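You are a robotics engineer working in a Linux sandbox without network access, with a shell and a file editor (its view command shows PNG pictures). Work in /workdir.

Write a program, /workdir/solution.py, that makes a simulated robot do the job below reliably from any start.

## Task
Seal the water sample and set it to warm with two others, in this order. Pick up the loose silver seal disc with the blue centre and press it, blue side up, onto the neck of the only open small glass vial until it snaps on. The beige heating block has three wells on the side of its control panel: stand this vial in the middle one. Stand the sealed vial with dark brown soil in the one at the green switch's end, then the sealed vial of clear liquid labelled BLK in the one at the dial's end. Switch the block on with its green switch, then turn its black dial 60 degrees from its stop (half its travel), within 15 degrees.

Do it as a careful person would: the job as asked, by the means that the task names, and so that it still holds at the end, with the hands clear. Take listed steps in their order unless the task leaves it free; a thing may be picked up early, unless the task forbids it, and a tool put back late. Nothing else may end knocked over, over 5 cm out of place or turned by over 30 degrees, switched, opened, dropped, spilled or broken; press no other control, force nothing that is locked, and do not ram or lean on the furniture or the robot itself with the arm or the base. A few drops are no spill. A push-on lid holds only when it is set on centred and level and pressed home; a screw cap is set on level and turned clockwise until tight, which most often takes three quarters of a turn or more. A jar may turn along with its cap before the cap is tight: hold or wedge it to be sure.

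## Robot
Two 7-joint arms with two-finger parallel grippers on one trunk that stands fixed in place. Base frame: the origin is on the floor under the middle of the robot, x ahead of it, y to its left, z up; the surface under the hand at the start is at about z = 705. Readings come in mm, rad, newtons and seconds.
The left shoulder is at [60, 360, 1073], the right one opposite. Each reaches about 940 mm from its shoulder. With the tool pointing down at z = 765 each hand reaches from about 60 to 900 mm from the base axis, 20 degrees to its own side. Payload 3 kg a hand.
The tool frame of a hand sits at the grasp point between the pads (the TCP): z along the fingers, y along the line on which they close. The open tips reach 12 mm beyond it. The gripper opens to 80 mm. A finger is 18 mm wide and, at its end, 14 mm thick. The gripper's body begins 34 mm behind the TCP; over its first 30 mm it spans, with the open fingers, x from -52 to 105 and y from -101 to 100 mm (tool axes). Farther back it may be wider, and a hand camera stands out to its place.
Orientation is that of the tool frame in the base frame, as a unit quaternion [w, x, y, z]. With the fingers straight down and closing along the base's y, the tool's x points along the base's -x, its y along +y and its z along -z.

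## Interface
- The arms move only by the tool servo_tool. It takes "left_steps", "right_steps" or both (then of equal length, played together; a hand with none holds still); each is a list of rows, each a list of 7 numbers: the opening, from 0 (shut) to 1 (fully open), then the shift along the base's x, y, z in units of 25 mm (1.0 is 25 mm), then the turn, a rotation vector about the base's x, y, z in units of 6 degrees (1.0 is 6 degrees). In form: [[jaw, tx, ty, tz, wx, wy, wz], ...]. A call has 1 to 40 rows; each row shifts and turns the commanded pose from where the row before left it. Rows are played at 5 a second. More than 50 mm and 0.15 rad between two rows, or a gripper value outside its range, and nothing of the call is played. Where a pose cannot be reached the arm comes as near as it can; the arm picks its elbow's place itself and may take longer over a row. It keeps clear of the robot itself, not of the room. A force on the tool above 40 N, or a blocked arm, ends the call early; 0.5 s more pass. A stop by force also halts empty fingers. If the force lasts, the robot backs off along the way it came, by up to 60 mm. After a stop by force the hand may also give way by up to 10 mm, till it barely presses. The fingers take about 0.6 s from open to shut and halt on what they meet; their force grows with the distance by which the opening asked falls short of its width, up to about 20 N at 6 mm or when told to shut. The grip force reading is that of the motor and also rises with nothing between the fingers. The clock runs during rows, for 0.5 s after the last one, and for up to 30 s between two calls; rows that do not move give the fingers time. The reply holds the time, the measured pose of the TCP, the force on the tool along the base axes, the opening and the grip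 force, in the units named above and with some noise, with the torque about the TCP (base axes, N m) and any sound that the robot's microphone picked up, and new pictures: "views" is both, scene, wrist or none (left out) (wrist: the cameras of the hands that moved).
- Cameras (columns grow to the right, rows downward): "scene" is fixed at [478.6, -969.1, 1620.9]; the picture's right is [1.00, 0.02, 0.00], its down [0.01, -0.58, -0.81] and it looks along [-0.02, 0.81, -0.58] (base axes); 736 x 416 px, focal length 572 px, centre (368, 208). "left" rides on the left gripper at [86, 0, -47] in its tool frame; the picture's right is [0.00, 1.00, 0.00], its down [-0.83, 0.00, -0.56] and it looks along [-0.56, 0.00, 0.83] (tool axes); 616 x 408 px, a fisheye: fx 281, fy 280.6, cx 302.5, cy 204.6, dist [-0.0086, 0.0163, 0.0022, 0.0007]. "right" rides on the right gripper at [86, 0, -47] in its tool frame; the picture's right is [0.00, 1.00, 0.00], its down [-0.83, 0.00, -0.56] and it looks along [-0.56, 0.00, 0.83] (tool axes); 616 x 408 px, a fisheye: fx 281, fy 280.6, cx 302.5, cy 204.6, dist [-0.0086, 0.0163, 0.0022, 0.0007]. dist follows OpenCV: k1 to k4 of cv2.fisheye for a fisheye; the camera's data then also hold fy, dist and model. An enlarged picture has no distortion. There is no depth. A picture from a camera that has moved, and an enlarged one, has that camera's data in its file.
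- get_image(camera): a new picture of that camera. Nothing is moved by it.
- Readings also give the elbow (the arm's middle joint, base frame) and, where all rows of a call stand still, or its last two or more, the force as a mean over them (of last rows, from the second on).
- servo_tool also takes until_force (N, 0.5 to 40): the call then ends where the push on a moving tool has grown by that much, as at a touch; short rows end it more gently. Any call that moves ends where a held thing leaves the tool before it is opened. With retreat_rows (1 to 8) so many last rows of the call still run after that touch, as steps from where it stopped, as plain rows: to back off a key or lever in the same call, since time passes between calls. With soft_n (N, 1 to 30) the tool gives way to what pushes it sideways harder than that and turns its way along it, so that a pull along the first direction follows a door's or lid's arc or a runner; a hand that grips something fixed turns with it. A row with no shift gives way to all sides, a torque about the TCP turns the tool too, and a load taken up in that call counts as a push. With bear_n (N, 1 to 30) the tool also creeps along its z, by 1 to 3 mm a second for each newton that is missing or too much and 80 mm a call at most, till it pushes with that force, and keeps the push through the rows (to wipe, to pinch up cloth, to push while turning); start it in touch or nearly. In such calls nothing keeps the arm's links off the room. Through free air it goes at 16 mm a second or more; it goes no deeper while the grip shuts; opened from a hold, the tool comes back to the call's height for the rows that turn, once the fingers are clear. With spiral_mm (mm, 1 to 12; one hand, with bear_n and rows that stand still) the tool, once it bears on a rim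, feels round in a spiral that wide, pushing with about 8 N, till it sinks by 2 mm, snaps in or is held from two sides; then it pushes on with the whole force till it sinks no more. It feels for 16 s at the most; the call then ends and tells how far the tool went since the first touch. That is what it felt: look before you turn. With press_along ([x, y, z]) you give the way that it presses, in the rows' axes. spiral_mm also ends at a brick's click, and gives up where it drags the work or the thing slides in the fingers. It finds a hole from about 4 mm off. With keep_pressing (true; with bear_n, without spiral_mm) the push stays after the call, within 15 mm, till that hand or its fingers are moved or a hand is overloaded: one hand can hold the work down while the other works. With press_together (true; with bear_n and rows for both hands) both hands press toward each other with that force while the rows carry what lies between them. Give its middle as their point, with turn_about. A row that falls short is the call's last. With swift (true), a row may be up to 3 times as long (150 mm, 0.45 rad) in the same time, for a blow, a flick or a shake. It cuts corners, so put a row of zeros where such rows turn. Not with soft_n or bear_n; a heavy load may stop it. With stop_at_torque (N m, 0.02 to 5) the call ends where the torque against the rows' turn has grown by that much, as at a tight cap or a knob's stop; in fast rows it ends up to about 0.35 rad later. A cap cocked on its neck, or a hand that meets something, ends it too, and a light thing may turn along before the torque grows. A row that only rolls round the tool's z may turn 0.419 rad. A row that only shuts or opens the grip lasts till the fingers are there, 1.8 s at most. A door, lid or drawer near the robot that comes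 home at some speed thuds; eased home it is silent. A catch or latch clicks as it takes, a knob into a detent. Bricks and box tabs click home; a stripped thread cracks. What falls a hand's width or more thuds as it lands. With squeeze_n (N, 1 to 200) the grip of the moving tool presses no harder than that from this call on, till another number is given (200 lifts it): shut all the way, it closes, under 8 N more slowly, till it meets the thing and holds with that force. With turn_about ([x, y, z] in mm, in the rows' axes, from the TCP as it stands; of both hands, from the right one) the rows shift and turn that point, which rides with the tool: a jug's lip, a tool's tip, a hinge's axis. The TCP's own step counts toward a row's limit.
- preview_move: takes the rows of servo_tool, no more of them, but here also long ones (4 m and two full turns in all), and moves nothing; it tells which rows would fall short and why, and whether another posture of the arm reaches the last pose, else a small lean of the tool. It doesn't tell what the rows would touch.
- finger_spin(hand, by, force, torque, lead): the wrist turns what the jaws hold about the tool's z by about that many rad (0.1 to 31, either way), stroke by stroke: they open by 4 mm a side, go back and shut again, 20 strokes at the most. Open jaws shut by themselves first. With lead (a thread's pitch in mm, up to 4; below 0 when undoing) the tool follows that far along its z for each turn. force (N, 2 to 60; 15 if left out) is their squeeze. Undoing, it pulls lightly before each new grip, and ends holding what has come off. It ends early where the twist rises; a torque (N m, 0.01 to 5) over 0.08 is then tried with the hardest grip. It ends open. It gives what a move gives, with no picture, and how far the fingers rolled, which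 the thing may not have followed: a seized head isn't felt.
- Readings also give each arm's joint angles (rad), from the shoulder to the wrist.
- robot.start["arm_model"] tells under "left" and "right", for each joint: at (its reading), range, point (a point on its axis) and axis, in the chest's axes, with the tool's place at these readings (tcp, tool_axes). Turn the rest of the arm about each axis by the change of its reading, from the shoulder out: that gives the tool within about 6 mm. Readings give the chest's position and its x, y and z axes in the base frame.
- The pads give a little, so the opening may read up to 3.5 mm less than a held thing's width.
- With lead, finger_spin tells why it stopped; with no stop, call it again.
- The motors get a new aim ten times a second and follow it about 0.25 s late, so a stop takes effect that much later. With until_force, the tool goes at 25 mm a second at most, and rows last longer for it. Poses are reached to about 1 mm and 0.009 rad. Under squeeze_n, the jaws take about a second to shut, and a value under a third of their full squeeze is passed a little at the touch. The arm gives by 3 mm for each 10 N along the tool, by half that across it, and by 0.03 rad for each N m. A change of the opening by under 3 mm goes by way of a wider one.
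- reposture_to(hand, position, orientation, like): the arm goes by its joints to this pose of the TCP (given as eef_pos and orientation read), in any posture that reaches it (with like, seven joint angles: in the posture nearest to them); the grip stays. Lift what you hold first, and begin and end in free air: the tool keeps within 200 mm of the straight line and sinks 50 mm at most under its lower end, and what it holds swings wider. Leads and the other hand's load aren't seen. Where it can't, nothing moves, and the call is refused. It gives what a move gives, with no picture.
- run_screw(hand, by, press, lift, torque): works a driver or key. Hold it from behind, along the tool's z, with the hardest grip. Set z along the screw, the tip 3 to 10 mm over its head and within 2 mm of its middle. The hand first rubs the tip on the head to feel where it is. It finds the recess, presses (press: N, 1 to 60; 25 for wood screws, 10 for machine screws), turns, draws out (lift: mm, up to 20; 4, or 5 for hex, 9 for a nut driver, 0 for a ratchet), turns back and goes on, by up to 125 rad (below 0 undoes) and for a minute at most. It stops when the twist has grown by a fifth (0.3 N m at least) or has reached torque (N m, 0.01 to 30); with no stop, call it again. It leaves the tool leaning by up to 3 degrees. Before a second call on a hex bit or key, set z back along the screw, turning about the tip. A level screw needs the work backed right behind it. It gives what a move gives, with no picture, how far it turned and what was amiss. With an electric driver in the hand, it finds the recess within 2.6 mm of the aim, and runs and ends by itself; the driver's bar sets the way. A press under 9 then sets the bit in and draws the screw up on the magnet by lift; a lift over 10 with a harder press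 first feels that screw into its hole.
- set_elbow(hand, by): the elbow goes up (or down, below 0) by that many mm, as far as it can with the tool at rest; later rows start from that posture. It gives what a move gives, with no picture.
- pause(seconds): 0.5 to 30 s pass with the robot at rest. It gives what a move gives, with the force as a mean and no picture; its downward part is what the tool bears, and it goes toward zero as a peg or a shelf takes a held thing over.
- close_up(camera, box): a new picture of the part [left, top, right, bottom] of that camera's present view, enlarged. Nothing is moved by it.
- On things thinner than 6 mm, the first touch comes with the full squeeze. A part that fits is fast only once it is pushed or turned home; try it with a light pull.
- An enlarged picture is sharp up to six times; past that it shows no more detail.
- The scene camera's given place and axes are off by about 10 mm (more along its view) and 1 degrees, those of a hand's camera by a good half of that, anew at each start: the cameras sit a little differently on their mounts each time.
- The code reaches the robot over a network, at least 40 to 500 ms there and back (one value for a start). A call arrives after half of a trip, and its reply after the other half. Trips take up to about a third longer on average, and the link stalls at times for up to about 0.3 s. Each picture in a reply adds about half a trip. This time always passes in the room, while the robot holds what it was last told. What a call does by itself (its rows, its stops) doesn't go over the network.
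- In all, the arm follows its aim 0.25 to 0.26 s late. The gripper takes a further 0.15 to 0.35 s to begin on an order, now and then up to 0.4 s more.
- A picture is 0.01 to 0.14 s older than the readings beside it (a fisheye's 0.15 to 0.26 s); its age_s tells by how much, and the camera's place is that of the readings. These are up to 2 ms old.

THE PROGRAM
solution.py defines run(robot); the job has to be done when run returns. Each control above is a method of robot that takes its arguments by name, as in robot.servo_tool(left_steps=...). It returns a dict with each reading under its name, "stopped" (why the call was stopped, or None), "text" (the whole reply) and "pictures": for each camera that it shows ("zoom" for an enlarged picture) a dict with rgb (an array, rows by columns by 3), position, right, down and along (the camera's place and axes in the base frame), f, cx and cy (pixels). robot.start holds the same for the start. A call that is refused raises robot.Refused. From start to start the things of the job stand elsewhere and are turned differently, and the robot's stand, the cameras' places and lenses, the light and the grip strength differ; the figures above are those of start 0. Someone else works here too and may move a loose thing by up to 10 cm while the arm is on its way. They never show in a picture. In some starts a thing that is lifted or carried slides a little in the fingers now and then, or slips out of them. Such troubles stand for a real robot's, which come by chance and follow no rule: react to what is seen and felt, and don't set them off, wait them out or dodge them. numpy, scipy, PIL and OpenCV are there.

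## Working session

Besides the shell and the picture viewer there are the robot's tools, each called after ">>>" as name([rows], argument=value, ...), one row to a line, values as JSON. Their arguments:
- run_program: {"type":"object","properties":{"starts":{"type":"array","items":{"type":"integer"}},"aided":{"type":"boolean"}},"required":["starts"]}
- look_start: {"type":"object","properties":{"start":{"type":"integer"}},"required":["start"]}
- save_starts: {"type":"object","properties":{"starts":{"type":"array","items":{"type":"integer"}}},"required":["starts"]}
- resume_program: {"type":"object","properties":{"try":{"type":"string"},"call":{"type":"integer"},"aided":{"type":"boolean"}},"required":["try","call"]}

Start 0 reads:
clock: 0.0
left_eef_pos: [426.4, 290.3, 1091.0]
left_orientation: [0.0, 0.0, 1.0, 0.0]
left_ft_force: [0.2, 0.1, -0.2]
left_moment: [0.0, 0.05, -0.05]
left_gripper_width: 80.0
left_gripper_force: 0.0
left_joint angles: [0.087, -0.562, 0.091, 2.566, 0.054, 1.138, 0.141]
left_elbow: [-36.5, 360.6, 1385.4]
right_eef_pos: [580.5, -188.0, 1053.4]
right_orientation: [0.0, 0.0, 1.0, 0.0]
right_ft_force: [-0.7, -0.4, 0.2]
right_moment: [0.01, -0.01, 0.01]
right_gripper_width: 79.8
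right_gripper_force: 0.1
right_joint angles: [0.244, 0.019, 0.077, 2.093, -0.002, 1.03, 0.321]
right_elbow: [144.4, -331.7, 1384.8]
chest position: [0.1, 0.0, 1073.1]
chest axes: [[1.0, -0.0002, 0.0], [0.0002, 1.0, 0.0], [0.0, 0.0, 1.0]]
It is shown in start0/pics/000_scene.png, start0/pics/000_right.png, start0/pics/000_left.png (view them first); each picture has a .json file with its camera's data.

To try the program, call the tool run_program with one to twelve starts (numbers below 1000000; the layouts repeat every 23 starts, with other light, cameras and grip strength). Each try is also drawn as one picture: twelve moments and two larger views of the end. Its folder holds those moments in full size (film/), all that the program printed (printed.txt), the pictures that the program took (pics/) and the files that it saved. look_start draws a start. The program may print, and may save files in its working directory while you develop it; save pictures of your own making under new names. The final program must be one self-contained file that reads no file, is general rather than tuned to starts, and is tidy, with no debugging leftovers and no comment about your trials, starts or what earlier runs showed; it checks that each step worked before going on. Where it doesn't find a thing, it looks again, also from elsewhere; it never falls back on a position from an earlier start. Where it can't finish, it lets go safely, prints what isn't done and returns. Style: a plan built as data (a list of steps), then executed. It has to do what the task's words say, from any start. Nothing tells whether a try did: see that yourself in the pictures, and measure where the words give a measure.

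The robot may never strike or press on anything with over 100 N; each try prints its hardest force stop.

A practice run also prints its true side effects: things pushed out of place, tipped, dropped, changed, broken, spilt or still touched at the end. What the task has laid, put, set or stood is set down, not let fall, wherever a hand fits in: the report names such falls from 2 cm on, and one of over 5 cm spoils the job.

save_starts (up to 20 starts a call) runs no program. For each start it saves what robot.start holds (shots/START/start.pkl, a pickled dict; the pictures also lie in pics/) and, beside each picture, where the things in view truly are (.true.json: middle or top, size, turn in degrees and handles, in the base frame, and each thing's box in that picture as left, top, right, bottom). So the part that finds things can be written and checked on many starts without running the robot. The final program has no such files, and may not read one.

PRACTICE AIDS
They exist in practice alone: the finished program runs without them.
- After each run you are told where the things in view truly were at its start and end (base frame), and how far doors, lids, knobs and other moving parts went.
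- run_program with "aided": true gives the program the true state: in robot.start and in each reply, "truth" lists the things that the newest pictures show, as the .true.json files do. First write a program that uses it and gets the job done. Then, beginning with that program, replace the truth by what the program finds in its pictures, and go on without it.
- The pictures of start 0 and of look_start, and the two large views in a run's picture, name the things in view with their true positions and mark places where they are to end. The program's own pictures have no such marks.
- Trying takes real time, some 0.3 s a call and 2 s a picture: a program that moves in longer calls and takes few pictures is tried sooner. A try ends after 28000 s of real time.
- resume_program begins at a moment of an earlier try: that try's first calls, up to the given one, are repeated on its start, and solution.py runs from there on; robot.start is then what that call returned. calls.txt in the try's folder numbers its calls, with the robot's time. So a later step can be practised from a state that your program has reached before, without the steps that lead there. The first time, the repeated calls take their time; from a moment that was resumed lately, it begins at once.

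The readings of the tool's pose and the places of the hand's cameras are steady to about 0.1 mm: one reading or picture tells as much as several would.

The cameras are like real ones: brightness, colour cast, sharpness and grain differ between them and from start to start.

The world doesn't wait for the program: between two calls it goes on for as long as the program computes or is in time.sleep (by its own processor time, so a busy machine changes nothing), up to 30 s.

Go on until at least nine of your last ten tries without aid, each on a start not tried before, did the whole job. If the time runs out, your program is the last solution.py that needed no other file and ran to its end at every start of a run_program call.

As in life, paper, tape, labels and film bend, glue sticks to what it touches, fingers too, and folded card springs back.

```bash
cd /workdir; ls -laR . | head -50; cat start0/pics/*.json; nproc; free -g; python3 -c "import cv2, scipy, numpy; print(cv2.__version__, scipy.__version__, numpy.__version__)"; pip list 2>/dev/null
```

```text
.:
total 16
drwxr-xr-x  4 agent agent 4096 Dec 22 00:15 .
drwxr-xr-x 22 root  root  4096 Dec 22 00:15 ..
drwxr-xr-x  2 agent agent 4096 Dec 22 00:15 pics
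drwxr-xr-x  3 agent agent 4096 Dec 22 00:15 start0

./pics:
total 8
drwxr-xr-x 2 agent agent 4096 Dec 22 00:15 .
drwxr-xr-x 4 agent agent 4096 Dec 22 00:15 ..

./start0:
total 12
drwxr-xr-x 3 agent agent 4096 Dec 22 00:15 .
drwxr-xr-x 4 agent agent 4096 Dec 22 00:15 ..
drwxr-xr-x 2 agent agent 4096 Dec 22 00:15 pics

./start0/pics:
total 1044
drwxr-xr-x 2 agent agent   4096 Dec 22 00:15 .
drwxr-xr-x 3 agent agent   4096 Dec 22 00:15 ..
-rw-r--r-- 1 agent agent    271 Jan  1  1970 000_left.json
-rw-r--r-- 1 agent agent 310644 Jan  1  1970 000_left.png
-rw-r--r-- 1 agent agent    270 Jan  1  1970 000_right.json
-rw-r--r-- 1 agent agent 326605 Jan  1  1970 000_right.png
-rw-r--r-- 1 agent agent    193 Jan  1  1970 000_scene.json
-rw-r--r-- 1 agent agent 406688 Jan  1  1970 000_scene.png
{"position": [340.5, 290.9, 1137.6], "right": [0.0005, 1.0, -0.0001], "down": [0.8266, -0.0003, 0.5628], "along": [0.5628, -0.0004, -0.8266], "f": 281.0, "cx": 302.5, "cy": 204.6, "fy": 280.6, "dist": [-0.0086, 0.0163, 0.0022, 0.0007], "model": "fisheye", "age_s": 0.254}{"position": [494.6, -188.6, 1101.1], "right": [0.0008, 1.0, -0.0002], "down": [0.8265, -0.0005, 0.563], "along": [0.563, -0.0007, -0.8265], "f": 281.0, "cx": 302.5, "cy": 204.6, "fy": 280.6, "dist": [-0.0086, 0.0163, 0.0022, 0.0007], "model": "fisheye", "age_s": 0.203}{"position": [478.6, -969.1, 1620.9], "right": [0.9998, 0.0221, 0.0], "down": [0.0128, -0.5793, -0.815], "along": [-0.018, 0.8148, -0.5794], "f": 571.5, "cx": 368.0, "cy": 208.0, "age_s": 0.12}2
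               total        used        free      shared  buff/cache   available
Mem:               3           0           3           0           0           3
Swap:              0           0           0
4.12.0 1.16.1 2.3.5
```

View /workdir/start0/pics/000_scene.png

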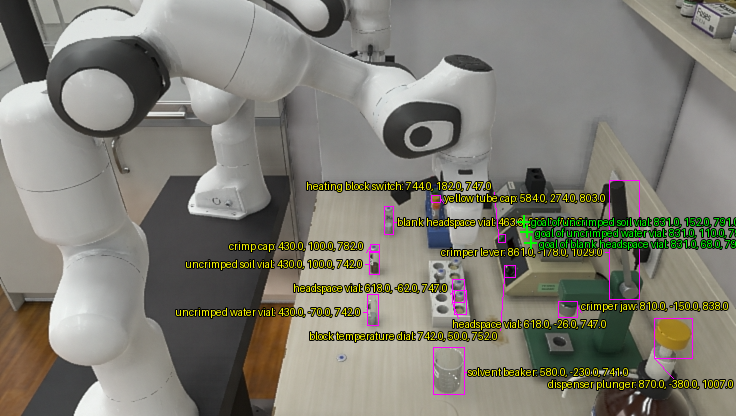

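View /workdir/start0/pics/000_right.png

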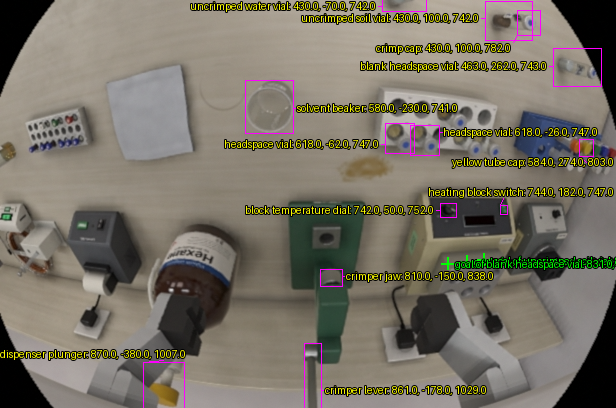

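View /workdir/start0/pics/000_left.png

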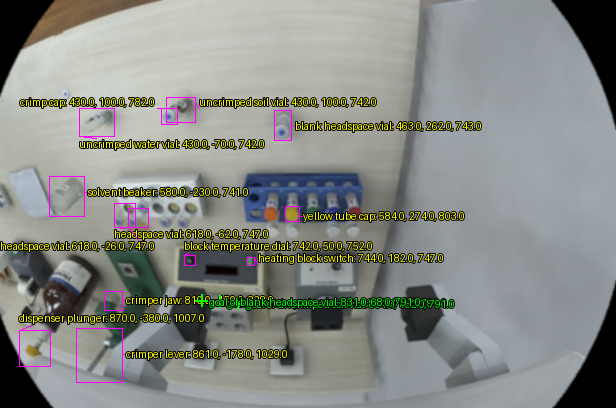

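>>> save_starts(starts=[0,1,2,3,4,5,6,7,8,9,10,11])

```text
shots/0: start.pkl, pics/000_scene.true.json, pics/000_right.true.json, pics/000_left.true.json
shots/1: start.pkl, pics/000_scene.true.json, pics/000_right.true.json, pics/000_left.true.json
shots/2: start.pkl, pics/000_scene.true.json, pics/000_right.true.json, pics/000_left.true.json
shots/3: start.pkl, pics/000_scene.true.json, pics/000_right.true.json, pics/000_left.true.json
shots/4: start.pkl, pics/000_scene.true.json, pics/000_right.true.json, pics/000_left.true.json
shots/5: start.pkl, pics/000_scene.true.json, pics/000_right.true.json, pics/000_left.true.json
shots/6: start.pkl, pics/000_scene.true.json, pics/000_right.true.json, pics/000_left.true.json
shots/7: start.pkl, pics/000_scene.true.json, pics/000_right.true.json, pics/000_left.true.json
shots/8: start.pkl, pics/000_scene.true.json, pics/000_right.true.json, pics/000_left.true.json
shots/9: start.pkl, pics/000_scene.true.json, pics/000_right.true.json, pics/000_left.true.json
shots/10: start.pkl, pics/000_scene.true.json, pics/000_right.true.json, pics/000_left.true.json
shots/11: start.pkl, pics/000_scene.true.json, pics/000_right.true.json, pics/000_left.true.json
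```

```bash
cd /workdir; ls -R shots/0; cat shots/0/pics/000_scene.true.json; echo; cat shots/0/pics/000_left.true.json; python3 -c "
import pickle
s=pickle.load(open('shots/0/start.pkl','rb'))
for k,v in s.items():
    if k=='pictures':
        for c,p in v.items(): print(c,{a:(b if a!='rgb' else b.shape) for a,b in p.items()})
    else: print(k,repr(v))
"
```

```text
shots/0:
pics
start.pkl

shots/0/pics:
000_left.json
000_left.png
000_left.true.json
000_right.json
000_right.png
000_right.true.json
000_scene.json
000_scene.png
000_scene.true.json
{"time_s": 0.0, "things": [{"name": "uncrimped water vial", "centre": [430.0, -70.0, 742.0], "size": [23.0, 23.0, 75.0], "yaw": -90.0, "tilt": 0, "foot_top_z": [705.0, 780.0], "box": [367, 294, 378, 325]}, {"name": "middle front block well", "top": [831.0, 110.0, 791.0], "size": [26.0, 26.0], "yaw": -90.0}, {"name": "uncrimped soil vial", "centre": [430.0, 100.0, 742.0], "size": [23.0, 23.0, 75.0], "yaw": -90.0, "tilt": 0, "foot_top_z": [705.0, 780.0], "box": [369, 251, 379, 274]}, {"name": "left front block well", "top": [831.0, 152.0, 791.0], "size": [26.0, 26.0], "yaw": -90.0}, {"name": "blank headspace vial", "centre": [463.0, 262.0, 743.0], "size": [23.0, 23.0, 77.0], "yaw": 147.0, "tilt": 0, "foot_top_z": [705.0, 782.0], "box": [384, 206, 393, 234]}, {"name": "right front block well", "top": [831.0, 68.0, 791.0], "size": [26.0, 26.0], "yaw": -90.0}, {"name": "heating block switch", "centre": [744.0, 182.0, 747.0], "handles": [[742.0, 182.0, 748.0]], "moves": "turns", "axis": [0.0, 1.0, 0.0], "pivot": [746.0, 182.0, 746.0], "now": -7.0, "shut_open": [-7.0, 7.0], "box": [498, 234, 505, 242]}, {"name": "block temperature dial", "centre": [742.0, 50.0, 752.0], "handles": [[739.0, 50.0, 754.0]], "moves": "turns", "axis": [0.77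, 0.0, -0.64], "pivot": [748.0, 50.0, 747.0], "now": 0.0, "shut_open": [0.0, 120.0], "box": [504, 265, 515, 277]}, {"name": "crimper lever", "centre": [861.0, -178.0, 1029.0], "handles": [[842.0, -178.0, 1091.0]], "moves": "turns", "axis": [0.0, -1.0, 0.0], "pivot": [900.0, -178.0, 905.0], "now": -0.0, "shut_open": [0.0, 60.0], "box": [609, 180, 639, 299]}, {"name": "crimper jaw", "centre": [810.0, -150.0, 838.0], "moves": "slides", "axis": [0.0, 0.0, -1.0], "now": -0.0, "shut_open": [0.0, 27.0], "box": [558, 301, 577, 317]}, {"name": "solvent beaker", "centre": [580.0, -230.0, 741.0], "size": [56.0, 53.0, 72.0], "yaw": -90.0, "tilt": 0, "foot_top_z": [705.0, 777.0], "box": [433, 347, 464, 394]}, {"name": "yellow tube cap", "centre": [584.0, 274.0, 803.0], "size": [21.0, 20.0, 12.0], "yaw": -84.0, "tilt": 0, "foot_top_z": [797.0, 809.0], "box": [431, 195, 440, 202]}, {"name": "headspace vial", "centre": [618.0, -62.0, 747.0], "size": [23.0, 23.0, 77.0], "yaw": -107.0, "tilt": 0, "foot_top_z": [709.0, 786.0], "box": [454, 290, 466, 314]}, {"name": "headspace vial", "centre": [618.0, -26.0, 747.0], "size": [23.0, 23.0, 77.0], "yaw": -94.0, "tilt": 0, "foot_top_z": [709.0, 786.0], "box": [452, 279, 464, 302]}, {"name": "dispenser plunger", "centre": [870.0, -380.0, 1007.0], "handles": [[870.0, -380.0, 1017.0]], "moves": "slides", "axis": [0.0, 0.0, -1.0], "now": -0.0, "shut_open": [0.0, 28.0], "box": [654, 318, 692, 358]}, {"name": "crimp cap", "centre": [430.0, 100.0, 782.0], "size": [22.0, 21.0, 3.0], "yaw": -90.0, "tilt": 0, "foot_top_z": [780.0, 783.0], "box": [370, 244, 379, 252]}]}
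{"time_s": 0.0, "things": [{"name": "uncrimped water vial", "centre": [430.0, -70.0, 742.0], "size": [23.0, 23.0, 75.0], "yaw": -90.0, "tilt": 0, "foot_top_z": [705.0, 780.0], "box": [79, 108, 114, 136]}, {"name": "middle front block well", "top": [831.0, 110.0, 791.0], "size": [26.0, 26.0], "yaw": -90.0}, {"name": "uncrimped soil vial", "centre": [430.0, 100.0, 742.0], "size": [23.0, 23.0, 75.0], "yaw": -90.0, "tilt": 0, "foot_top_z": [705.0, 780.0], "box": [166, 97, 195, 122]}, {"name": "left front block well", "top": [831.0, 152.0, 791.0], "size": [26.0, 26.0], "yaw": -90.0}, {"name": "blank headspace vial", "centre": [463.0, 262.0, 743.0], "size": [23.0, 23.0, 77.0], "yaw": 147.0, "tilt": 0, "foot_top_z": [705.0, 782.0], "box": [274, 110, 291, 140]}, {"name": "right front block well", "top": [831.0, 68.0, 791.0], "size": [26.0, 26.0], "yaw": -90.0}, {"name": "heating block switch", "centre": [744.0, 182.0, 747.0], "handles": [[742.0, 182.0, 748.0]], "moves": "turns", "axis": [0.0, 1.0, 0.0], "pivot": [746.0, 182.0, 746.0], "now": -7.0, "shut_open": [-7.0, 7.0], "box": [247, 257, 254, 265]}, {"name": "block temperature dial", "centre": [742.0, 50.0, 752.0], "handles": [[739.0, 50.0, 754.0]], "moves": "turns", "axis": [0.77, 0.0, -0.64], "pivot": [748.0, 50.0, 747.0], "now": 0.0, "shut_open": [0.0, 120.0], "box": [184, 255, 195, 265]}, {"name": "crimper lever", "centre": [861.0, -178.0, 1029.0], "handles": [[842.0, -178.0, 1091.0]], "moves": "turns", "axis": [0.0, -1.0, 0.0], "pivot": [900.0, -178.0, 905.0], "now": -0.0, "shut_open": [0.0, 60.0], "box": [76, 328, 122, 382]}, {"name": "crimper jaw", "centre": [810.0, -150.0, 838.0], "moves": "slides", "axis": [0.0, 0.0, -1.0], "now": -0.0, "shut_open": [0.0, 27.0], "box": [104, 291, 122, 310]}, {"name": "solvent beaker",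 "centre": [580.0, -230.0, 741.0], "size": [56.0, 53.0, 72.0], "yaw": -90.0, "tilt": 0, "foot_top_z": [705.0, 777.0], "box": [49, 176, 84, 216]}, {"name": "yellow tube cap", "centre": [584.0, 274.0, 803.0], "size": [21.0, 20.0, 12.0], "yaw": -84.0, "tilt": 0, "foot_top_z": [797.0, 809.0], "box": [285, 206, 299, 221]}, {"name": "headspace vial", "centre": [618.0, -62.0, 747.0], "size": [23.0, 23.0, 77.0], "yaw": -107.0, "tilt": 0, "foot_top_z": [709.0, 786.0], "box": [114, 203, 135, 227]}, {"name": "headspace vial", "centre": [618.0, -26.0, 747.0], "size": [23.0, 23.0, 77.0], "yaw": -94.0, "tilt": 0, "foot_top_z": [709.0, 786.0], "box": [128, 208, 148, 227]}, {"name": "dispenser plunger", "centre": [870.0, -380.0, 1007.0], "handles": [[870.0, -380.0, 1017.0]], "moves": "slides", "axis": [0.0, 0.0, -1.0], "now": -0.0, "shut_open": [0.0, 28.0], "box": [19, 330, 50, 366]}, {"name": "crimp cap", "centre": [430.0, 100.0, 782.0], "size": [22.0, 21.0, 3.0], "yaw": -90.0, "tilt": 0, "foot_top_z": [780.0, 783.0], "box": [161, 108, 177, 124]}]}stopped None
text 'clock: 0.0\nleft_eef_pos: [426.4, 290.3, 1091.0]\nleft_orientation: [0.0, 0.0, 1.0, 0.0]\nleft_ft_force: [0.2, 0.1, -0.2]\nleft_moment: [0.0, 0.05, -0.05]\nleft_gripper_width: 80.0\nleft_gripper_force: 0.0\nleft_joint angles: [0.087, -0.562, 0.091, 2.566, 0.054, 1.138, 0.141]\nleft_elbow: [-36.5, 360.6, 1385.4]\nright_eef_pos: [580.5, -188.0, 1053.4]\nright_orientation: [0.0, 0.0, 1.0, 0.0]\nright_ft_force: [-0.7, -0.4, 0.2]\nright_moment: [0.01, -0.01, 0.01]\nright_gripper_width: 79.8\nright_gripper_force: 0.1\nright_joint angles: [0.244, 0.019, 0.077, 2.093, -0.002, 1.03, 0.321]\nright_elbow: [144.4, -331.7, 1384.8]\nchest position: [0.1, 0.0, 1073.1]\nchest axes: [[1.0, -0.0002, 0.0], [0.0002, 1.0, 0.0], [0.0, 0.0, 1.0]]'
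clock 0.0
left_eef_pos [426.4, 290.3, 1091.0]
left_orientation [0.0, 0.0, 1.0, 0.0]
left_ft_force [0.2, 0.1, -0.2]
left_moment [0.0, 0.05, -0.05]
left_gripper_width 80.0
left_gripper_force 0.0
left_joint angles [0.087, -0.562, 0.091, 2.566, 0.054, 1.138, 0.141]
left_elbow [-36.5, 360.6, 1385.4]
right_eef_pos [580.5, -188.0, 1053.4]
right_orientation [0.0, 0.0, 1.0, 0.0]
right_ft_force [-0.7, -0.4, 0.2]
right_moment [0.01, -0.01, 0.01]
right_gripper_width 79.8
right_gripper_force 0.1
right_joint angles [0.244, 0.019, 0.077, 2.093, -0.002, 1.03, 0.321]
right_elbow [144.4, -331.7, 1384.8]
chest position [0.1, 0.0, 1073.1]
chest axes [[1.0, -0.0002, 0.0], [0.0002, 1.0, 0.0], [0.0, 0.0, 1.0]]
scene {'position': array([ 478.6, -969.1, 1620.9]), 'right': array([0.9998, 0.0221, 0.    ]), 'down': array([ 0.0128, -0.5793, -0.815 ]), 'along': array([-0.018 ,  0.8148, -0.5794]), 'f': 571.5, 'cx': 368.0, 'cy': 208.0, 'age_s': 0.12, 'rgb': (416, 736, 3)}
right {'position': array([ 494.6, -188.6, 1101.1]), 'right': array([ 8.e-04,  1.e+00, -2.e-04]), 'down': array([ 8.265e-01, -5.000e-04,  5.630e-01]), 'along': array([ 5.630e-01, -7.000e-04, -8.265e-01]), 'f': 281.0, 'cx': 302.5, 'cy': 204.6, 'fy': 280.6, 'dist': array([-0.0086,  0.0163,  0.0022,  0.0007]), 'model': 'fisheye', 'age_s': 0.203, 'rgb': (408, 616, 3)}
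left {'position': array([ 340.5,  290.9, 1137.6]), 'right': array([ 5.e-04,  1.e+00, -1.e-04]), 'down': array([ 8.266e-01, -3.000e-04,  5.628e-01]), 'along': array([ 5.628e-01, -4.000e-04, -8.266e-01]), 'f': 281.0, 'cx': 302.5, 'cy': 204.6, 'fy': 280.6, 'dist': array([-0.0086,  0.0163,  0.0022,  0.0007]), 'model': 'fisheye', 'age_s': 0.254, 'rgb': (408, 616, 3)}
arm_model {'left': {'at': [0.08709, -0.56269, 0.09076, 2.56494, 0.05323, 1.13813, 0.14137], 'range': [[-2.86234, 2.86234], [-1.72788, 1.72788], [-2.86234, 2.86234], [0.10472, 3.03687], [-2.86234, 2.86234], [-0.57596, 3.12414], [-3.64774, 2.07694]], 'point': [[60.0, 360.0, 0.0], [60.0, 360.0, 0.0], [-107.9, 374.7, 267.3], [-39.4, 361.2, 311.1], [339.3, 302.8, 224.8], [339.3, 302.8, 224.8], [426.4, 290.4, 117.8]], 'axis': [[0.0, 0.0, -1.0], [0.087, 0.9962, 0.0], [0.5314, -0.0464, -0.8458], [0.1629, 0.9855, 0.0483], [-0.8987, 0.128, 0.4194], [0.141, 0.99, 0.0], [0.0002, 0.0, 1.0]], 'slides': [False, False, False, False, False, False, False], 'tcp': [426.4, 290.4, 17.8], 'tool_axes': [[-1.0, 0.0001, 0.0002], [0.0001, 1.0, 0.0], [-0.0002, 0.0, -1.0]]}, 'right': {'at': [0.24347, 0.01868, 0.07627, 2.09265, -0.00175, 1.03009, 0.32097], 'range': [[-2.86234, 2.86234], [-1.72788, 1.72788], [-2.86234, 2.86234], [0.10472, 3.03687], [-2.86234, 2.86234], [-0.57596, 3.12414], [-3.64774, 2.07694]], 'point': [[60.0, -360.0, 0.0], [60.0, -360.0, 0.0], [65.8, -358.6, 315.9], [144.1, -332.6, 314.4], [496.9, -215.6, 187.5], [496.9, -215.6, 187.5], [580.4, -187.9, 80.5]], 'axis': [[0.0, 0.0, 1.0], [-0.2411, 0.9705, 0.0], [0.0182, 0.0045, 0.9998], [-0.3143, 0.9493, 0.0014], [0.8137, 0.2702, -0.5146], [-0.3152, 0.949, -0.0001], [0.0001, 0.0, -1.0]], 'slides': [False, False, False, False, False, False, False], 'tcp': [580.4, -187.9, -19.5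], 'tool_axes': [[-1.0, 0.0003, -0.0001], [0.0003, 1.0, 0.0], [0.0001, 0.0, -1.0]]}}
```

>>> save_starts(starts=[12,13,14,15,16,17,18,19,20,21,22])

```text
shots/12: start.pkl, pics/000_scene.true.json, pics/000_right.true.json, pics/000_left.true.json
shots/13: start.pkl, pics/000_scene.true.json, pics/000_right.true.json, pics/000_left.true.json
shots/14: start.pkl, pics/000_scene.true.json, pics/000_right.true.json, pics/000_left.true.json
shots/15: start.pkl, pics/000_scene.true.json, pics/000_right.true.json, pics/000_left.true.json
shots/16: start.pkl, pics/000_scene.true.json, pics/000_right.true.json, pics/000_left.true.json
shots/17: start.pkl, pics/000_scene.true.json, pics/000_right.true.json, pics/000_left.true.json
shots/18: start.pkl, pics/000_scene.true.json, pics/000_right.true.json, pics/000_left.true.json
shots/19: start.pkl, pics/000_scene.true.json, pics/000_right.true.json, pics/000_left.true.json
shots/20: start.pkl, pics/000_scene.true.json, pics/000_right.true.json, pics/000_left.true.json
shots/21: start.pkl, pics/000_scene.true.json, pics/000_right.true.json, pics/000_left.true.json
shots/22: start.pkl, pics/000_scene.true.json, pics/000_right.true.json, pics/000_left.true.json
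```

```bash
cd /workdir; mkdir -p tmp; cat > tmp/ls.py <<'E'
import json,pickle,glob,numpy as np
for s in range(23):
    st=pickle.load(open(f'shots/{s}/start.pkl','rb'))
    T={}
    for c in ['scene','left','right']:
        for t in json.load(open(f'shots/{s}/pics/000_{c}.true.json'))['things']:
            T.setdefault(t['name'],set()).add(tuple(t.get('centre',t.get('top')))+(t.get('yaw',None),))
    print('==',s,st['left_eef_pos'],st['right_eef_pos'],st['left_orientation'],st['pictures']['scene']['position'],st['chest position'])
    for k,v in T.items():
        if any(w in k for w in ['vial','well','cap','switch','dial','sept','seal']): print('   ',k,v)
E
python3 tmp/ls.py
```

```text
== 0 [426.4, 290.3, 1091.0] [580.5, -188.0, 1053.4] [0.0, 0.0, 1.0, 0.0] [ 478.6 -969.1 1620.9] [0.1, 0.0, 1073.1]
    uncrimped water vial {(430.0, -70.0, 742.0, -90.0)}
    middle front block well {(831.0, 110.0, 791.0, -90.0)}
    uncrimped soil vial {(430.0, 100.0, 742.0, -90.0)}
    left front block well {(831.0, 152.0, 791.0, -90.0)}
    blank headspace vial {(463.0, 262.0, 743.0, 147.0)}
    right front block well {(831.0, 68.0, 791.0, -90.0)}
    heating block switch {(744.0, 182.0, 747.0, None)}
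    block temperature dial {(742.0, 50.0, 752.0, None)}
    yellow tube cap {(584.0, 274.0, 803.0, -84.0)}
    headspace vial {(618.0, -62.0, 747.0, -107.0), (618.0, -26.0, 747.0, -94.0)}
    crimp cap {(430.0, 100.0, 782.0, -90.0)}
== 1 [459.8, 244.2, 1062.1] [624.1, -239.5, 1055.9] [0.0, 0.0, 1.0, 0.0] [ 979.6 -159.1 1618. ] [-0.0, 0.1, 1073.1]
    uncrimped water vial {(430.0, -70.0, 742.0, -90.0)}
    middle front block well {(831.0, 110.0, 791.0, -90.0)}
    uncrimped soil vial {(430.0, 100.0, 742.0, -90.0)}
    left front block well {(831.0, 152.0, 791.0, -90.0)}
    blank headspace vial {(530.0, 158.0, 743.0, -168.0)}
    right front block well {(831.0, 68.0, 791.0, -90.0)}
    heating block switch {(744.0, 182.0, 747.0, None)}
    block temperature dial {(742.0, 50.0, 752.0, None)}
    yellow tube cap {(584.0, 274.0, 803.0, -84.0)}
    crimp cap {(430.0, 100.0, 782.0, -90.0)}
    orange-capped sample tube {(584.0, 242.0, 759.0, -100.0)}
    yellow-capped sample tube {(584.0, 274.0, 757.0, -84.0)}
== 2 [522.5, 258.3, 1012.9] [516.2, -107.0, 1094.8] [0.0, 0.0, 1.0, 0.0] [ 139.6 -644.6 1352.7] [0.1, -0.1, 1073.2]
    uncrimped water vial {(430.0, -70.0, 742.0, -90.0)}
    middle front block well {(831.0, 110.0, 791.0, -90.0)}
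    uncrimped soil vial {(430.0, 100.0, 742.0, -90.0)}
    left front block well {(831.0, 152.0, 791.0, -90.0)}
    blank headspace vial {(419.0, 254.0, 743.0, 141.0)}
    right front block well {(831.0, 68.0, 791.0, -90.0)}
    heating block switch {(744.0, 182.0, 747.0, None)}
    block temperature dial {(742.0, 50.0, 752.0, None)}
    yellow tube cap {(584.0, 274.0, 803.0, -84.0)}
    orange-capped sample tube {(584.0, 242.0, 759.0, -100.0)}
    yellow-capped sample tube {(584.0, 274.0, 757.0, -84.0)}
    green-capped sample tube {(584.0, 306.0, 759.0, -71.0)}
    blue-capped sample tube {(584.0, 338.0, 759.0, -108.0)}
== 3 [454.7, 297.4, 1025.6] [609.9, -178.6, 1089.4] [0.0, 0.0, 1.0, 0.0] [  734.5 -1112.7  2003.9] [-0.0, -0.1, 1073.0]
    uncrimped water vial {(380.0, -20.0, 742.0, -90.0)}
    middle front block well {(781.0, 160.0, 791.0, -90.0)}
    uncrimped soil vial {(380.0, 150.0, 742.0, -90.0)}
    left front block well {(781.0, 202.0, 791.0, -90.0)}
    blank headspace vial {(425.0, 277.0, 743.0, -160.0)}
    right front block well {(781.0, 118.0, 791.0, -90.0)}
    heating block switch {(694.0, 232.0, 747.0, None)}
    block temperature dial {(692.0, 100.0, 752.0, None)}
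    yellow tube cap {(534.0, 324.0, 803.0, -84.0)}
    orange-capped sample tube {(534.0, 292.0, 759.0, -100.0)}
    yellow-capped sample tube {(534.0, 324.0, 757.0, -84.0)}
    green-capped sample tube {(534.0, 356.0, 759.0, -71.0)}
== 4 [494.7, 244.8, 1116.7] [512.3, -187.8, 1047.3] [0.0, 0.0, 1.0, 0.0] [ 789.2 -539.8 1559.4] [-0.0, -0.1, 1073.1]
    uncrimped water vial {(480.0, -120.0, 742.0, -90.0)}
    middle front block well {(881.0, 60.0, 791.0, -90.0)}
    uncrimped soil vial {(480.0, 50.0, 742.0, -90.0)}
    left front block well {(881.0, 102.0, 791.0, -90.0)}
    blank headspace vial {(430.0, 168.0, 743.0, 90.0)}
    right front block well {(881.0, 18.0, 791.0, -90.0)}
    heating block switch {(794.0, 132.0, 747.0, None)}
    block temperature dial {(792.0, 0.0, 752.0, None)}
    yellow tube cap {(634.0, 224.0, 803.0, -84.0)}
    headspace vial {(668.0, -76.0, 747.0, -94.0), (668.0, -112.0, 747.0, -107.0)}
    crimp cap {(420.0, -220.0, 706.0, -90.0), (480.0, 50.0, 782.0, -90.0)}
    crimped oil vial {(632.0, -40.0, 747.0, -104.0)}
    green-capped sample tube {(634.0, 256.0, 759.0, -71.0)}
== 5 [583.5, 316.6, 1088.8] [621.4, -235.4, 1107.0] [0.0, 0.0, 1.0, 0.0] [ 169.6 -608.6 1421.3] [0.1, 0.1, 1072.9]
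    uncrimped water vial {(480.0, -120.0, 742.0, -90.0)}
    middle front block well {(881.0, 60.0, 791.0, -90.0)}
    uncrimped soil vial {(480.0, 50.0, 742.0, -90.0)}
    left front block well {(881.0, 102.0, 791.0, -90.0)}
    blank headspace vial {(496.0, 277.0, 743.0, 31.0)}
    right front block well {(881.0, 18.0, 791.0, -90.0)}
    heating block switch {(794.0, 132.0, 747.0, None)}
    block temperature dial {(792.0, 0.0, 752.0, None)}
    yellow tube cap {(634.0, 224.0, 803.0, -84.0)}
    red-capped sample tube {(634.0, 320.0, 759.0, -108.0)}
    blue-capped sample tube {(634.0, 288.0, 759.0, -108.0)}
    green-capped sample tube {(634.0, 256.0, 759.0, -71.0)}
    yellow-capped sample tube {(634.0, 224.0, 757.0, -84.0)}
== 6 [522.6, 243.9, 1057.5] [493.3, -217.6, 1085.0] [0.0, 0.0, 1.0, 0.0] [ 284.7 -851.1 1766.2] [0.1, 0.0, 1073.0]
    uncrimped water vial {(480.0, -120.0, 742.0, -90.0)}
    uncrimped soil vial {(480.0, 50.0, 742.0, -90.0)}
    left front block well {(881.0, 102.0, 791.0, -90.0)}
    blank headspace vial {(420.0, 209.0, 743.0, -142.0)}
    right front block well {(881.0, 18.0, 791.0, -90.0)}
    heating block switch {(794.0, 132.0, 747.0, None)}
    block temperature dial {(792.0, 0.0, 752.0, None)}
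    yellow tube cap {(634.0, 224.0, 803.0, -84.0)}
    green-capped sample tube {(634.0, 256.0, 759.0, -71.0)}
    blue-capped sample tube {(634.0, 288.0, 759.0, -108.0)}
    orange-capped sample tube {(634.0, 192.0, 759.0, -100.0)}
    yellow-capped sample tube {(634.0, 224.0, 757.0, -84.0)}
    red-capped sample tube {(634.0, 320.0, 759.0, -108.0)}
== 7 [600.2, 309.4, 1078.1] [600.4, -179.2, 1094.5] [0.0, 0.0, 1.0, 0.0] [ 584.8 -649.9 1447.7] [-0.2, 0.1, 1073.1]
    uncrimped water vial {(430.0, -70.0, 742.0, -90.0)}
    middle front block well {(831.0, 110.0, 791.0, -90.0)}
    uncrimped soil vial {(430.0, 100.0, 742.0, -90.0)}
    left front block well {(831.0, 152.0, 791.0, -90.0)}
    blank headspace vial {(321.0, 149.0, 743.0, 6.0)}
    right front block well {(831.0, 68.0, 791.0, -90.0)}
    heating block switch {(744.0, 182.0, 747.0, None)}
    block temperature dial {(742.0, 50.0, 752.0, None)}
    yellow tube cap {(584.0, 274.0, 803.0, -84.0)}
    green-capped sample tube {(584.0, 306.0, 759.0, -71.0)}
    blue-capped sample tube {(584.0, 338.0, 759.0, -108.0)}
    red-capped sample tube {(584.0, 370.0, 759.0, -108.0)}
== 8 [440.6, 265.7, 1074.0] [576.3, -205.2, 1092.6] [0.0, 0.0, 1.0, 0.0] [ 996.6 -105.2 1616.9] [0.0, 0.1, 1073.0]
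    uncrimped water vial {(430.0, -70.0, 742.0, -90.0)}
    middle front block well {(831.0, 110.0, 791.0, -90.0)}
    uncrimped soil vial {(430.0, 100.0, 742.0, -90.0)}
    left front block well {(831.0, 152.0, 791.0, -90.0)}
    blank headspace vial {(336.0, 184.0, 743.0, 110.0)}
    right front block well {(831.0, 68.0, 791.0, -90.0)}
    heating block switch {(744.0, 182.0, 747.0, None)}
    block temperature dial {(742.0, 50.0, 752.0, None)}
    yellow tube cap {(584.0, 274.0, 803.0, -84.0)}
    crimp cap {(430.0, 100.0, 782.0, -90.0)}
    orange-capped sample tube {(584.0, 242.0, 759.0, -100.0)}
    green-capped sample tube {(584.0, 306.0, 759.0, -71.0)}
    yellow-capped sample tube {(584.0, 274.0, 757.0, -84.0)}
== 9 [611.8, 236.7, 1112.0] [638.5, -227.5, 1040.5] [0.0, 0.0, 1.0, 0.0] [  411.5 -1037.3  1559. ] [0.0, -0.1, 1072.9]
    uncrimped water vial {(430.0, -120.0, 742.0, -90.0)}
    middle front block well {(831.0, 60.0, 791.0, -90.0)}
    uncrimped soil vial {(430.0, 50.0, 742.0, -90.0)}
    left front block well {(831.0, 102.0, 791.0, -90.0)}
    blank headspace vial {(394.0, 85.0, 743.0, -95.0)}
    right front block well {(831.0, 18.0, 791.0, -90.0)}
    heating block switch {(744.0, 132.0, 747.0, None)}
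    block temperature dial {(742.0, 0.0, 752.0, None)}
    yellow tube cap {(584.0, 224.0, 803.0, -84.0)}
    headspace vial {(618.0, -112.0, 747.0, -107.0), (618.0, -76.0, 747.0, -94.0)}
== 10 [508.7, 236.8, 1089.8] [509.0, -172.7, 1072.2] [0.0, 0.0, 1.0, 0.0] [ 993.6  153.7 1617.9] [-0.0, 0.0, 1072.9]
    uncrimped water vial {(430.0, -120.0, 742.0, -90.0)}
    middle front block well {(831.0, 60.0, 791.0, -90.0)}
    uncrimped soil vial {(430.0, 50.0, 742.0, -90.0)}
    left front block well {(831.0, 102.0, 791.0, -90.0)}
    blank headspace vial {(328.0, 158.0, 743.0, -112.0)}
    right front block well {(831.0, 18.0, 791.0, -90.0)}
    heating block switch {(744.0, 132.0, 747.0, None)}
    block temperature dial {(742.0, 0.0, 752.0, None)}
    yellow tube cap {(584.0, 224.0, 803.0, -84.0)}
    green-capped sample tube {(584.0, 256.0, 759.0, -71.0)}
    orange-capped sample tube {(584.0, 192.0, 759.0, -100.0)}
    blue-capped sample tube {(584.0, 288.0, 759.0, -108.0)}
    yellow-capped sample tube {(584.0, 224.0, 757.0, -84.0)}
    red-capped sample tube {(584.0, 320.0, 759.0, -108.0)}
    headspace vial {(618.0, -112.0, 747.0, -107.0)}
== 11 [530.9, 313.1, 1078.6] [519.9, -120.1, 1010.5] [0.0, 0.0, 1.0, 0.0] [ 767.7 -590.4 1456.6] [-0.1, 0.0, 1073.1]
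    uncrimped water vial {(430.0, -70.0, 742.0, -90.0)}
    middle front block well {(831.0, 110.0, 791.0, -90.0)}
    uncrimped soil vial {(430.0, 100.0, 742.0, -90.0)}
    left front block well {(831.0, 152.0, 791.0, -90.0)}
    blank headspace vial {(498.0, 173.0, 743.0, 144.0)}
    right front block well {(831.0, 68.0, 791.0, -90.0)}
    heating block switch {(744.0, 182.0, 747.0, None)}
    block temperature dial {(742.0, 50.0, 752.0, None)}
    yellow tube cap {(584.0, 274.0, 803.0, -84.0)}
    headspace vial {(618.0, 46.0, 747.0, -68.0), (618.0, -62.0, 747.0, -107.0), (618.0, -26.0, 747.0, -94.0)}
    crimped oil vial {(582.0, 10.0, 747.0, -104.0)}
    green-capped sample tube {(584.0, 306.0, 759.0, -71.0)}
    blue-capped sample tube {(584.0, 338.0, 759.0, -108.0)}
== 12 [592.2, 288.3, 1068.7] [512.2, -225.0, 1056.5] [0.0, 0.0, 1.0, 0.0] [ 424.8 -661.9 1475.9] [-0.1, -0.0, 1072.8]
    uncrimped water vial {(480.0, -120.0, 742.0, -90.0)}
    middle front block well {(881.0, 60.0, 791.0, -90.0)}
    uncrimped soil vial {(480.0, 50.0, 742.0, -90.0)}
    left front block well {(881.0, 102.0, 791.0, -90.0)}
    blank headspace vial {(444.0, 264.0, 743.0, -122.0)}
    right front block well {(881.0, 18.0, 791.0, -90.0)}
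    heating block switch {(794.0, 132.0, 747.0, None)}
    block temperature dial {(792.0, 0.0, 752.0, None)}
    yellow tube cap {(634.0, 224.0, 803.0, -84.0)}
    blue-capped sample tube {(634.0, 288.0, 759.0, -108.0)}
    red-capped sample tube {(634.0, 320.0, 759.0, -108.0)}
    green-capped sample tube {(634.0, 256.0, 759.0, -71.0)}
    yellow-capped sample tube {(634.0, 224.0, 757.0, -84.0)}
== 13 [506.2, 242.1, 1015.9] [500.3, -202.8, 1094.8] [0.0, 0.0, 1.0, 0.0] [ 822.1 -439.9 1600.6] [-0.1, -0.1, 1073.0]
    uncrimped water vial {(480.0, -70.0, 742.0, -90.0)}
    middle front block well {(881.0, 110.0, 791.0, -90.0)}
    uncrimped soil vial {(480.0, 100.0, 742.0, -90.0)}
    left front block well {(881.0, 152.0, 791.0, -90.0)}
    blank headspace vial {(463.0, 274.0, 743.0, 158.0)}
    right front block well {(881.0, 68.0, 791.0, -90.0)}
    heating block switch {(794.0, 182.0, 747.0, None)}
    block temperature dial {(792.0, 50.0, 752.0, None)}
    yellow tube cap {(634.0, 274.0, 803.0, -84.0)}
    crimp cap {(480.0, 100.0, 782.0, -90.0)}
    orange-capped sample tube {(634.0, 242.0, 759.0, -100.0)}
    yellow-capped sample tube {(634.0, 274.0, 757.0, -84.0)}
    green-capped sample tube {(634.0, 306.0, 759.0, -71.0)}
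    blue-capped sample tube {(634.0, 338.0, 759.0, -108.0)}
== 14 [466.9, 257.4, 1044.8] [511.2, -171.5, 1039.8] [0.0, 0.0, 1.0, 0.0] [ 910.3 -606.9 1877.8] [-0.0, -0.0, 1073.3]
    uncrimped water vial {(430.0, -70.0, 742.0, -90.0)}
    middle front block well {(831.0, 110.0, 791.0, -90.0)}
    uncrimped soil vial {(430.0, 100.0, 742.0, -90.0)}
    left front block well {(831.0, 152.0, 791.0, -90.0)}
    blank headspace vial {(310.0, 242.0, 743.0, -125.0)}
    right front block well {(831.0, 68.0, 791.0, -90.0)}
    heating block switch {(744.0, 182.0, 747.0, None)}
    block temperature dial {(742.0, 50.0, 752.0, None)}
    yellow tube cap {(584.0, 274.0, 803.0, -84.0)}
    orange-capped sample tube {(584.0, 242.0, 759.0, -100.0)}
    crimp cap {(430.0, 100.0, 782.0, -90.0)}
    green-capped sample tube {(584.0, 306.0, 759.0, -71.0)}
    yellow-capped sample tube {(584.0, 274.0, 757.0, -84.0)}
    blue-capped sample tube {(584.0, 338.0, 759.0, -108.0)}
== 15 [639.2, 245.7, 1113.0] [523.9, -194.7, 1043.6] [0.0, 0.0, 1.0, 0.0] [1031.6 -372.9 1541.6] [-0.1, -0.0, 1072.8]
    uncrimped water vial {(480.0, -120.0, 742.0, -90.0)}
    middle front block well {(881.0, 60.0, 791.0, -90.0)}
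    uncrimped soil vial {(480.0, 50.0, 742.0, -90.0)}
    left front block well {(881.0, 102.0, 791.0, -90.0)}
    blank headspace vial {(478.0, 265.0, 743.0, 11.0)}
    right front block well {(881.0, 18.0, 791.0, -90.0)}
    heating block switch {(794.0, 132.0, 747.0, None)}
    block temperature dial {(792.0, 0.0, 752.0, None)}
    yellow tube cap {(634.0, 224.0, 803.0, -84.0)}
    headspace vial {(668.0, -76.0, 747.0, -94.0), (668.0, -112.0, 747.0, -107.0)}
    crimped oil vial {(632.0, -40.0, 747.0, -104.0)}
    green-capped sample tube {(634.0, 256.0, 759.0, -71.0)}
    crimp cap {(420.0, -220.0, 706.0, -90.0)}
== 16 [495.3, 303.3, 1114.9] [581.2, -128.4, 1007.3] [0.0, 0.0, 1.0, 0.0] [ 540.2 -548.2 1570. ] [-0.0, -0.0, 1073.0]
    uncrimped water vial {(430.0, -70.0, 742.0, -90.0)}
    middle front block well {(831.0, 110.0, 791.0, -90.0)}
    uncrimped soil vial {(430.0, 100.0, 742.0, -90.0)}
    left front block well {(831.0, 152.0, 791.0, -90.0)}
    blank headspace vial {(427.0, 156.0, 743.0, -155.0)}
    right front block well {(831.0, 68.0, 791.0, -90.0)}
    heating block switch {(744.0, 182.0, 747.0, None)}
    block temperature dial {(742.0, 50.0, 752.0, None)}
    headspace vial {(618.0, 46.0, 747.0, -68.0), (618.0, -62.0, 747.0, -107.0), (618.0, -26.0, 747.0, -94.0)}
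    crimped oil vial {(582.0, 10.0, 747.0, -104.0)}
== 17 [468.4, 217.4, 1037.1] [591.6, -217.4, 1025.2] [0.0, 0.0, 1.0, 0.0] [1026.1   91.  1642.6] [-0.0, -0.2, 1072.7]
    uncrimped water vial {(480.0, -120.0, 742.0, -90.0)}
    middle front block well {(881.0, 60.0, 791.0, -90.0)}
    uncrimped soil vial {(480.0, 50.0, 742.0, -90.0)}
    left front block well {(881.0, 102.0, 791.0, -90.0)}
    blank headspace vial {(450.0, 224.0, 743.0, -159.0)}
    right front block well {(881.0, 18.0, 791.0, -90.0)}
    heating block switch {(794.0, 132.0, 747.0, None)}
    block temperature dial {(792.0, 0.0, 752.0, None)}
    yellow tube cap {(634.0, 224.0, 803.0, -84.0)}
    crimp cap {(480.0, 50.0, 782.0, -90.0)}
    headspace vial {(668.0, -76.0, 747.0, -94.0), (668.0, -112.0, 747.0, -107.0)}
    orange-capped sample tube {(634.0, 192.0, 759.0, -100.0)}
    green-capped sample tube {(634.0, 256.0, 759.0, -71.0)}
== 18 [449.1, 277.9, 1098.6] [614.3, -201.6, 1075.7] [0.0, 0.0, 1.0, 0.0] [ 957.6  331.1 1632. ] [0.1, -0.1, 1073.1]
    uncrimped water vial {(480.0, -70.0, 742.0, -90.0)}
    middle front block well {(881.0, 110.0, 791.0, -90.0)}
    uncrimped soil vial {(480.0, 100.0, 742.0, -90.0)}
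    left front block well {(881.0, 152.0, 791.0, -90.0)}
    blank headspace vial {(553.0, 189.0, 743.0, 58.0)}
    right front block well {(881.0, 68.0, 791.0, -90.0)}
    heating block switch {(794.0, 182.0, 747.0, None)}
    block temperature dial {(792.0, 50.0, 752.0, None)}
    yellow tube cap {(634.0, 274.0, 803.0, -84.0)}
    headspace vial {(668.0, -62.0, 747.0, -107.0), (668.0, -26.0, 747.0, -94.0)}
    crimp cap {(480.0, 100.0, 782.0, -90.0)}
== 19 [475.4, 330.2, 1081.3] [630.1, -127.1, 1065.1] [0.0, 0.0, 1.0, 0.0] [ 388.5 -702.9 1366.1] [-0.1, -0.1, 1072.9]
    uncrimped water vial {(430.0, -70.0, 742.0, -90.0)}
    middle front block well {(831.0, 110.0, 791.0, -90.0)}
    uncrimped soil vial {(430.0, 100.0, 742.0, -90.0)}
    left front block well {(831.0, 152.0, 791.0, -90.0)}
    blank headspace vial {(366.0, 242.0, 743.0, -129.0)}
    right front block well {(831.0, 68.0, 791.0, -90.0)}
    heating block switch {(744.0, 182.0, 747.0, None)}
    block temperature dial {(742.0, 50.0, 752.0, None)}
    yellow tube cap {(584.0, 274.0, 803.0, -84.0)}
    headspace vial {(618.0, -62.0, 747.0, -107.0), (618.0, -26.0, 747.0, -94.0)}
    blue-capped sample tube {(584.0, 338.0, 759.0, -108.0)}
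    green-capped sample tube {(584.0, 306.0, 759.0, -71.0)}
    red-capped sample tube {(584.0, 370.0, 759.0, -108.0)}
== 20 [463.1, 301.3, 1043.5] [406.3, -60.0, 1090.8] [0.0, 0.0, 1.0, 0.0] [ 884.6  291.5 1638.8] [0.0, 0.0, 1072.9]
    uncrimped water vial {(380.0, -20.0, 742.0, -90.0)}
    middle front block well {(781.0, 160.0, 791.0, -90.0)}
    uncrimped soil vial {(380.0, 150.0, 742.0, -90.0)}
    left front block well {(781.0, 202.0, 791.0, -90.0)}
    blank headspace vial {(430.0, 212.0, 743.0, -67.0)}
    right front block well {(781.0, 118.0, 791.0, -90.0)}
    heating block switch {(694.0, 232.0, 747.0, None)}
    block temperature dial {(692.0, 100.0, 752.0, None)}
    yellow tube cap {(534.0, 324.0, 803.0, -84.0)}
    orange-capped sample tube {(534.0, 292.0, 759.0, -100.0)}
    yellow-capped sample tube {(534.0, 324.0, 757.0, -84.0)}
    green-capped sample tube {(534.0, 356.0, 759.0, -71.0)}
    blue-capped sample tube {(534.0, 388.0, 759.0, -108.0)}
    crimp cap {(380.0, 150.0, 782.0, -90.0)}
== 21 [596.5, 336.4, 1029.6] [535.9, -222.4, 1103.0] [0.0, 0.0, 1.0, 0.0] [ 417.5 -708.2 1362.2] [0.1, 0.0, 1073.1]
    uncrimped water vial {(430.0, -70.0, 742.0, -90.0)}
    middle front block well {(831.0, 110.0, 791.0, -90.0)}
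    uncrimped soil vial {(430.0, 100.0, 742.0, -90.0)}
    left front block well {(831.0, 152.0, 791.0, -90.0)}
    blank headspace vial {(334.0, 159.0, 743.0, -34.0)}
    right front block well {(831.0, 68.0, 791.0, -90.0)}
    heating block switch {(744.0, 182.0, 747.0, None)}
    block temperature dial {(742.0, 50.0, 752.0, None)}
    yellow tube cap {(584.0, 274.0, 803.0, -84.0)}
    blue-capped sample tube {(584.0, 338.0, 759.0, -108.0)}
    green-capped sample tube {(584.0, 306.0, 759.0, -71.0)}
    red-capped sample tube {(584.0, 370.0, 759.0, -108.0)}
    yellow-capped sample tube {(584.0, 274.0, 757.0, -84.0)}
== 22 [506.1, 348.5, 1076.1] [564.9, -123.6, 1024.3] [0.0, 0.0, 1.0, 0.0] [ 588.  -581.9 1484.5] [-0.1, 0.1, 1073.2]
    uncrimped water vial {(380.0, -20.0, 742.0, -90.0)}
    middle front block well {(781.0, 160.0, 791.0, -90.0)}
    uncrimped soil vial {(380.0, 150.0, 742.0, -90.0)}
    left front block well {(781.0, 202.0, 791.0, -90.0)}
    blank headspace vial {(474.0, 245.0, 743.0, -1.0)}
    right front block well {(781.0, 118.0, 791.0, -90.0)}
    heating block switch {(694.0, 232.0, 747.0, None)}
    block temperature dial {(692.0, 100.0, 752.0, None)}
    yellow tube cap {(534.0, 324.0, 803.0, -84.0)}
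    headspace vial {(568.0, -12.0, 747.0, -107.0), (568.0, 24.0, 747.0, -94.0)}
    green-capped sample tube {(534.0, 356.0, 759.0, -71.0)}
    blue-capped sample tube {(534.0, 388.0, 759.0, -108.0)}
```

```bash
cd /workdir; cat > tmp/mont.py <<'E'
import sys,cv2,numpy as np
def mont(files,out,cols=2,scale=1.0):
    ims=[cv2.imread(f) if isinstance(f,str) else f for f in files]
    h=max(i.shape[0] for i in ims); w=max(i.shape[1] for i in ims)
    rows=(len(ims)+cols-1)//cols
    M=np.zeros((rows*h,cols*w,3),np.uint8)
    for k,i in enumerate(ims):
        M[k//cols*h:k//cols*h+i.shape[0],k%cols*w:k%cols*w+i.shape[1]]=i
    if scale!=1: M=cv2.resize(M,None,fx=scale,fy=scale,interpolation=cv2.INTER_AREA if scale<1 else cv2.INTER_CUBIC)
    cv2.imwrite(out,M)
if __name__=='__main__':
    mont(sys.argv[4:],sys.argv[1],int(sys.argv[2]),float(sys.argv[3]))
E
python3 tmp/mont.py tmp/a.png 2 1 shots/{1,4,8,15,18,22}/pics/000_scene.png; python3 tmp/mont.py tmp/b.png 2 1 shots/{1,4,9,15,20,22}/pics/000_left.png
```

```text
(no output)
```

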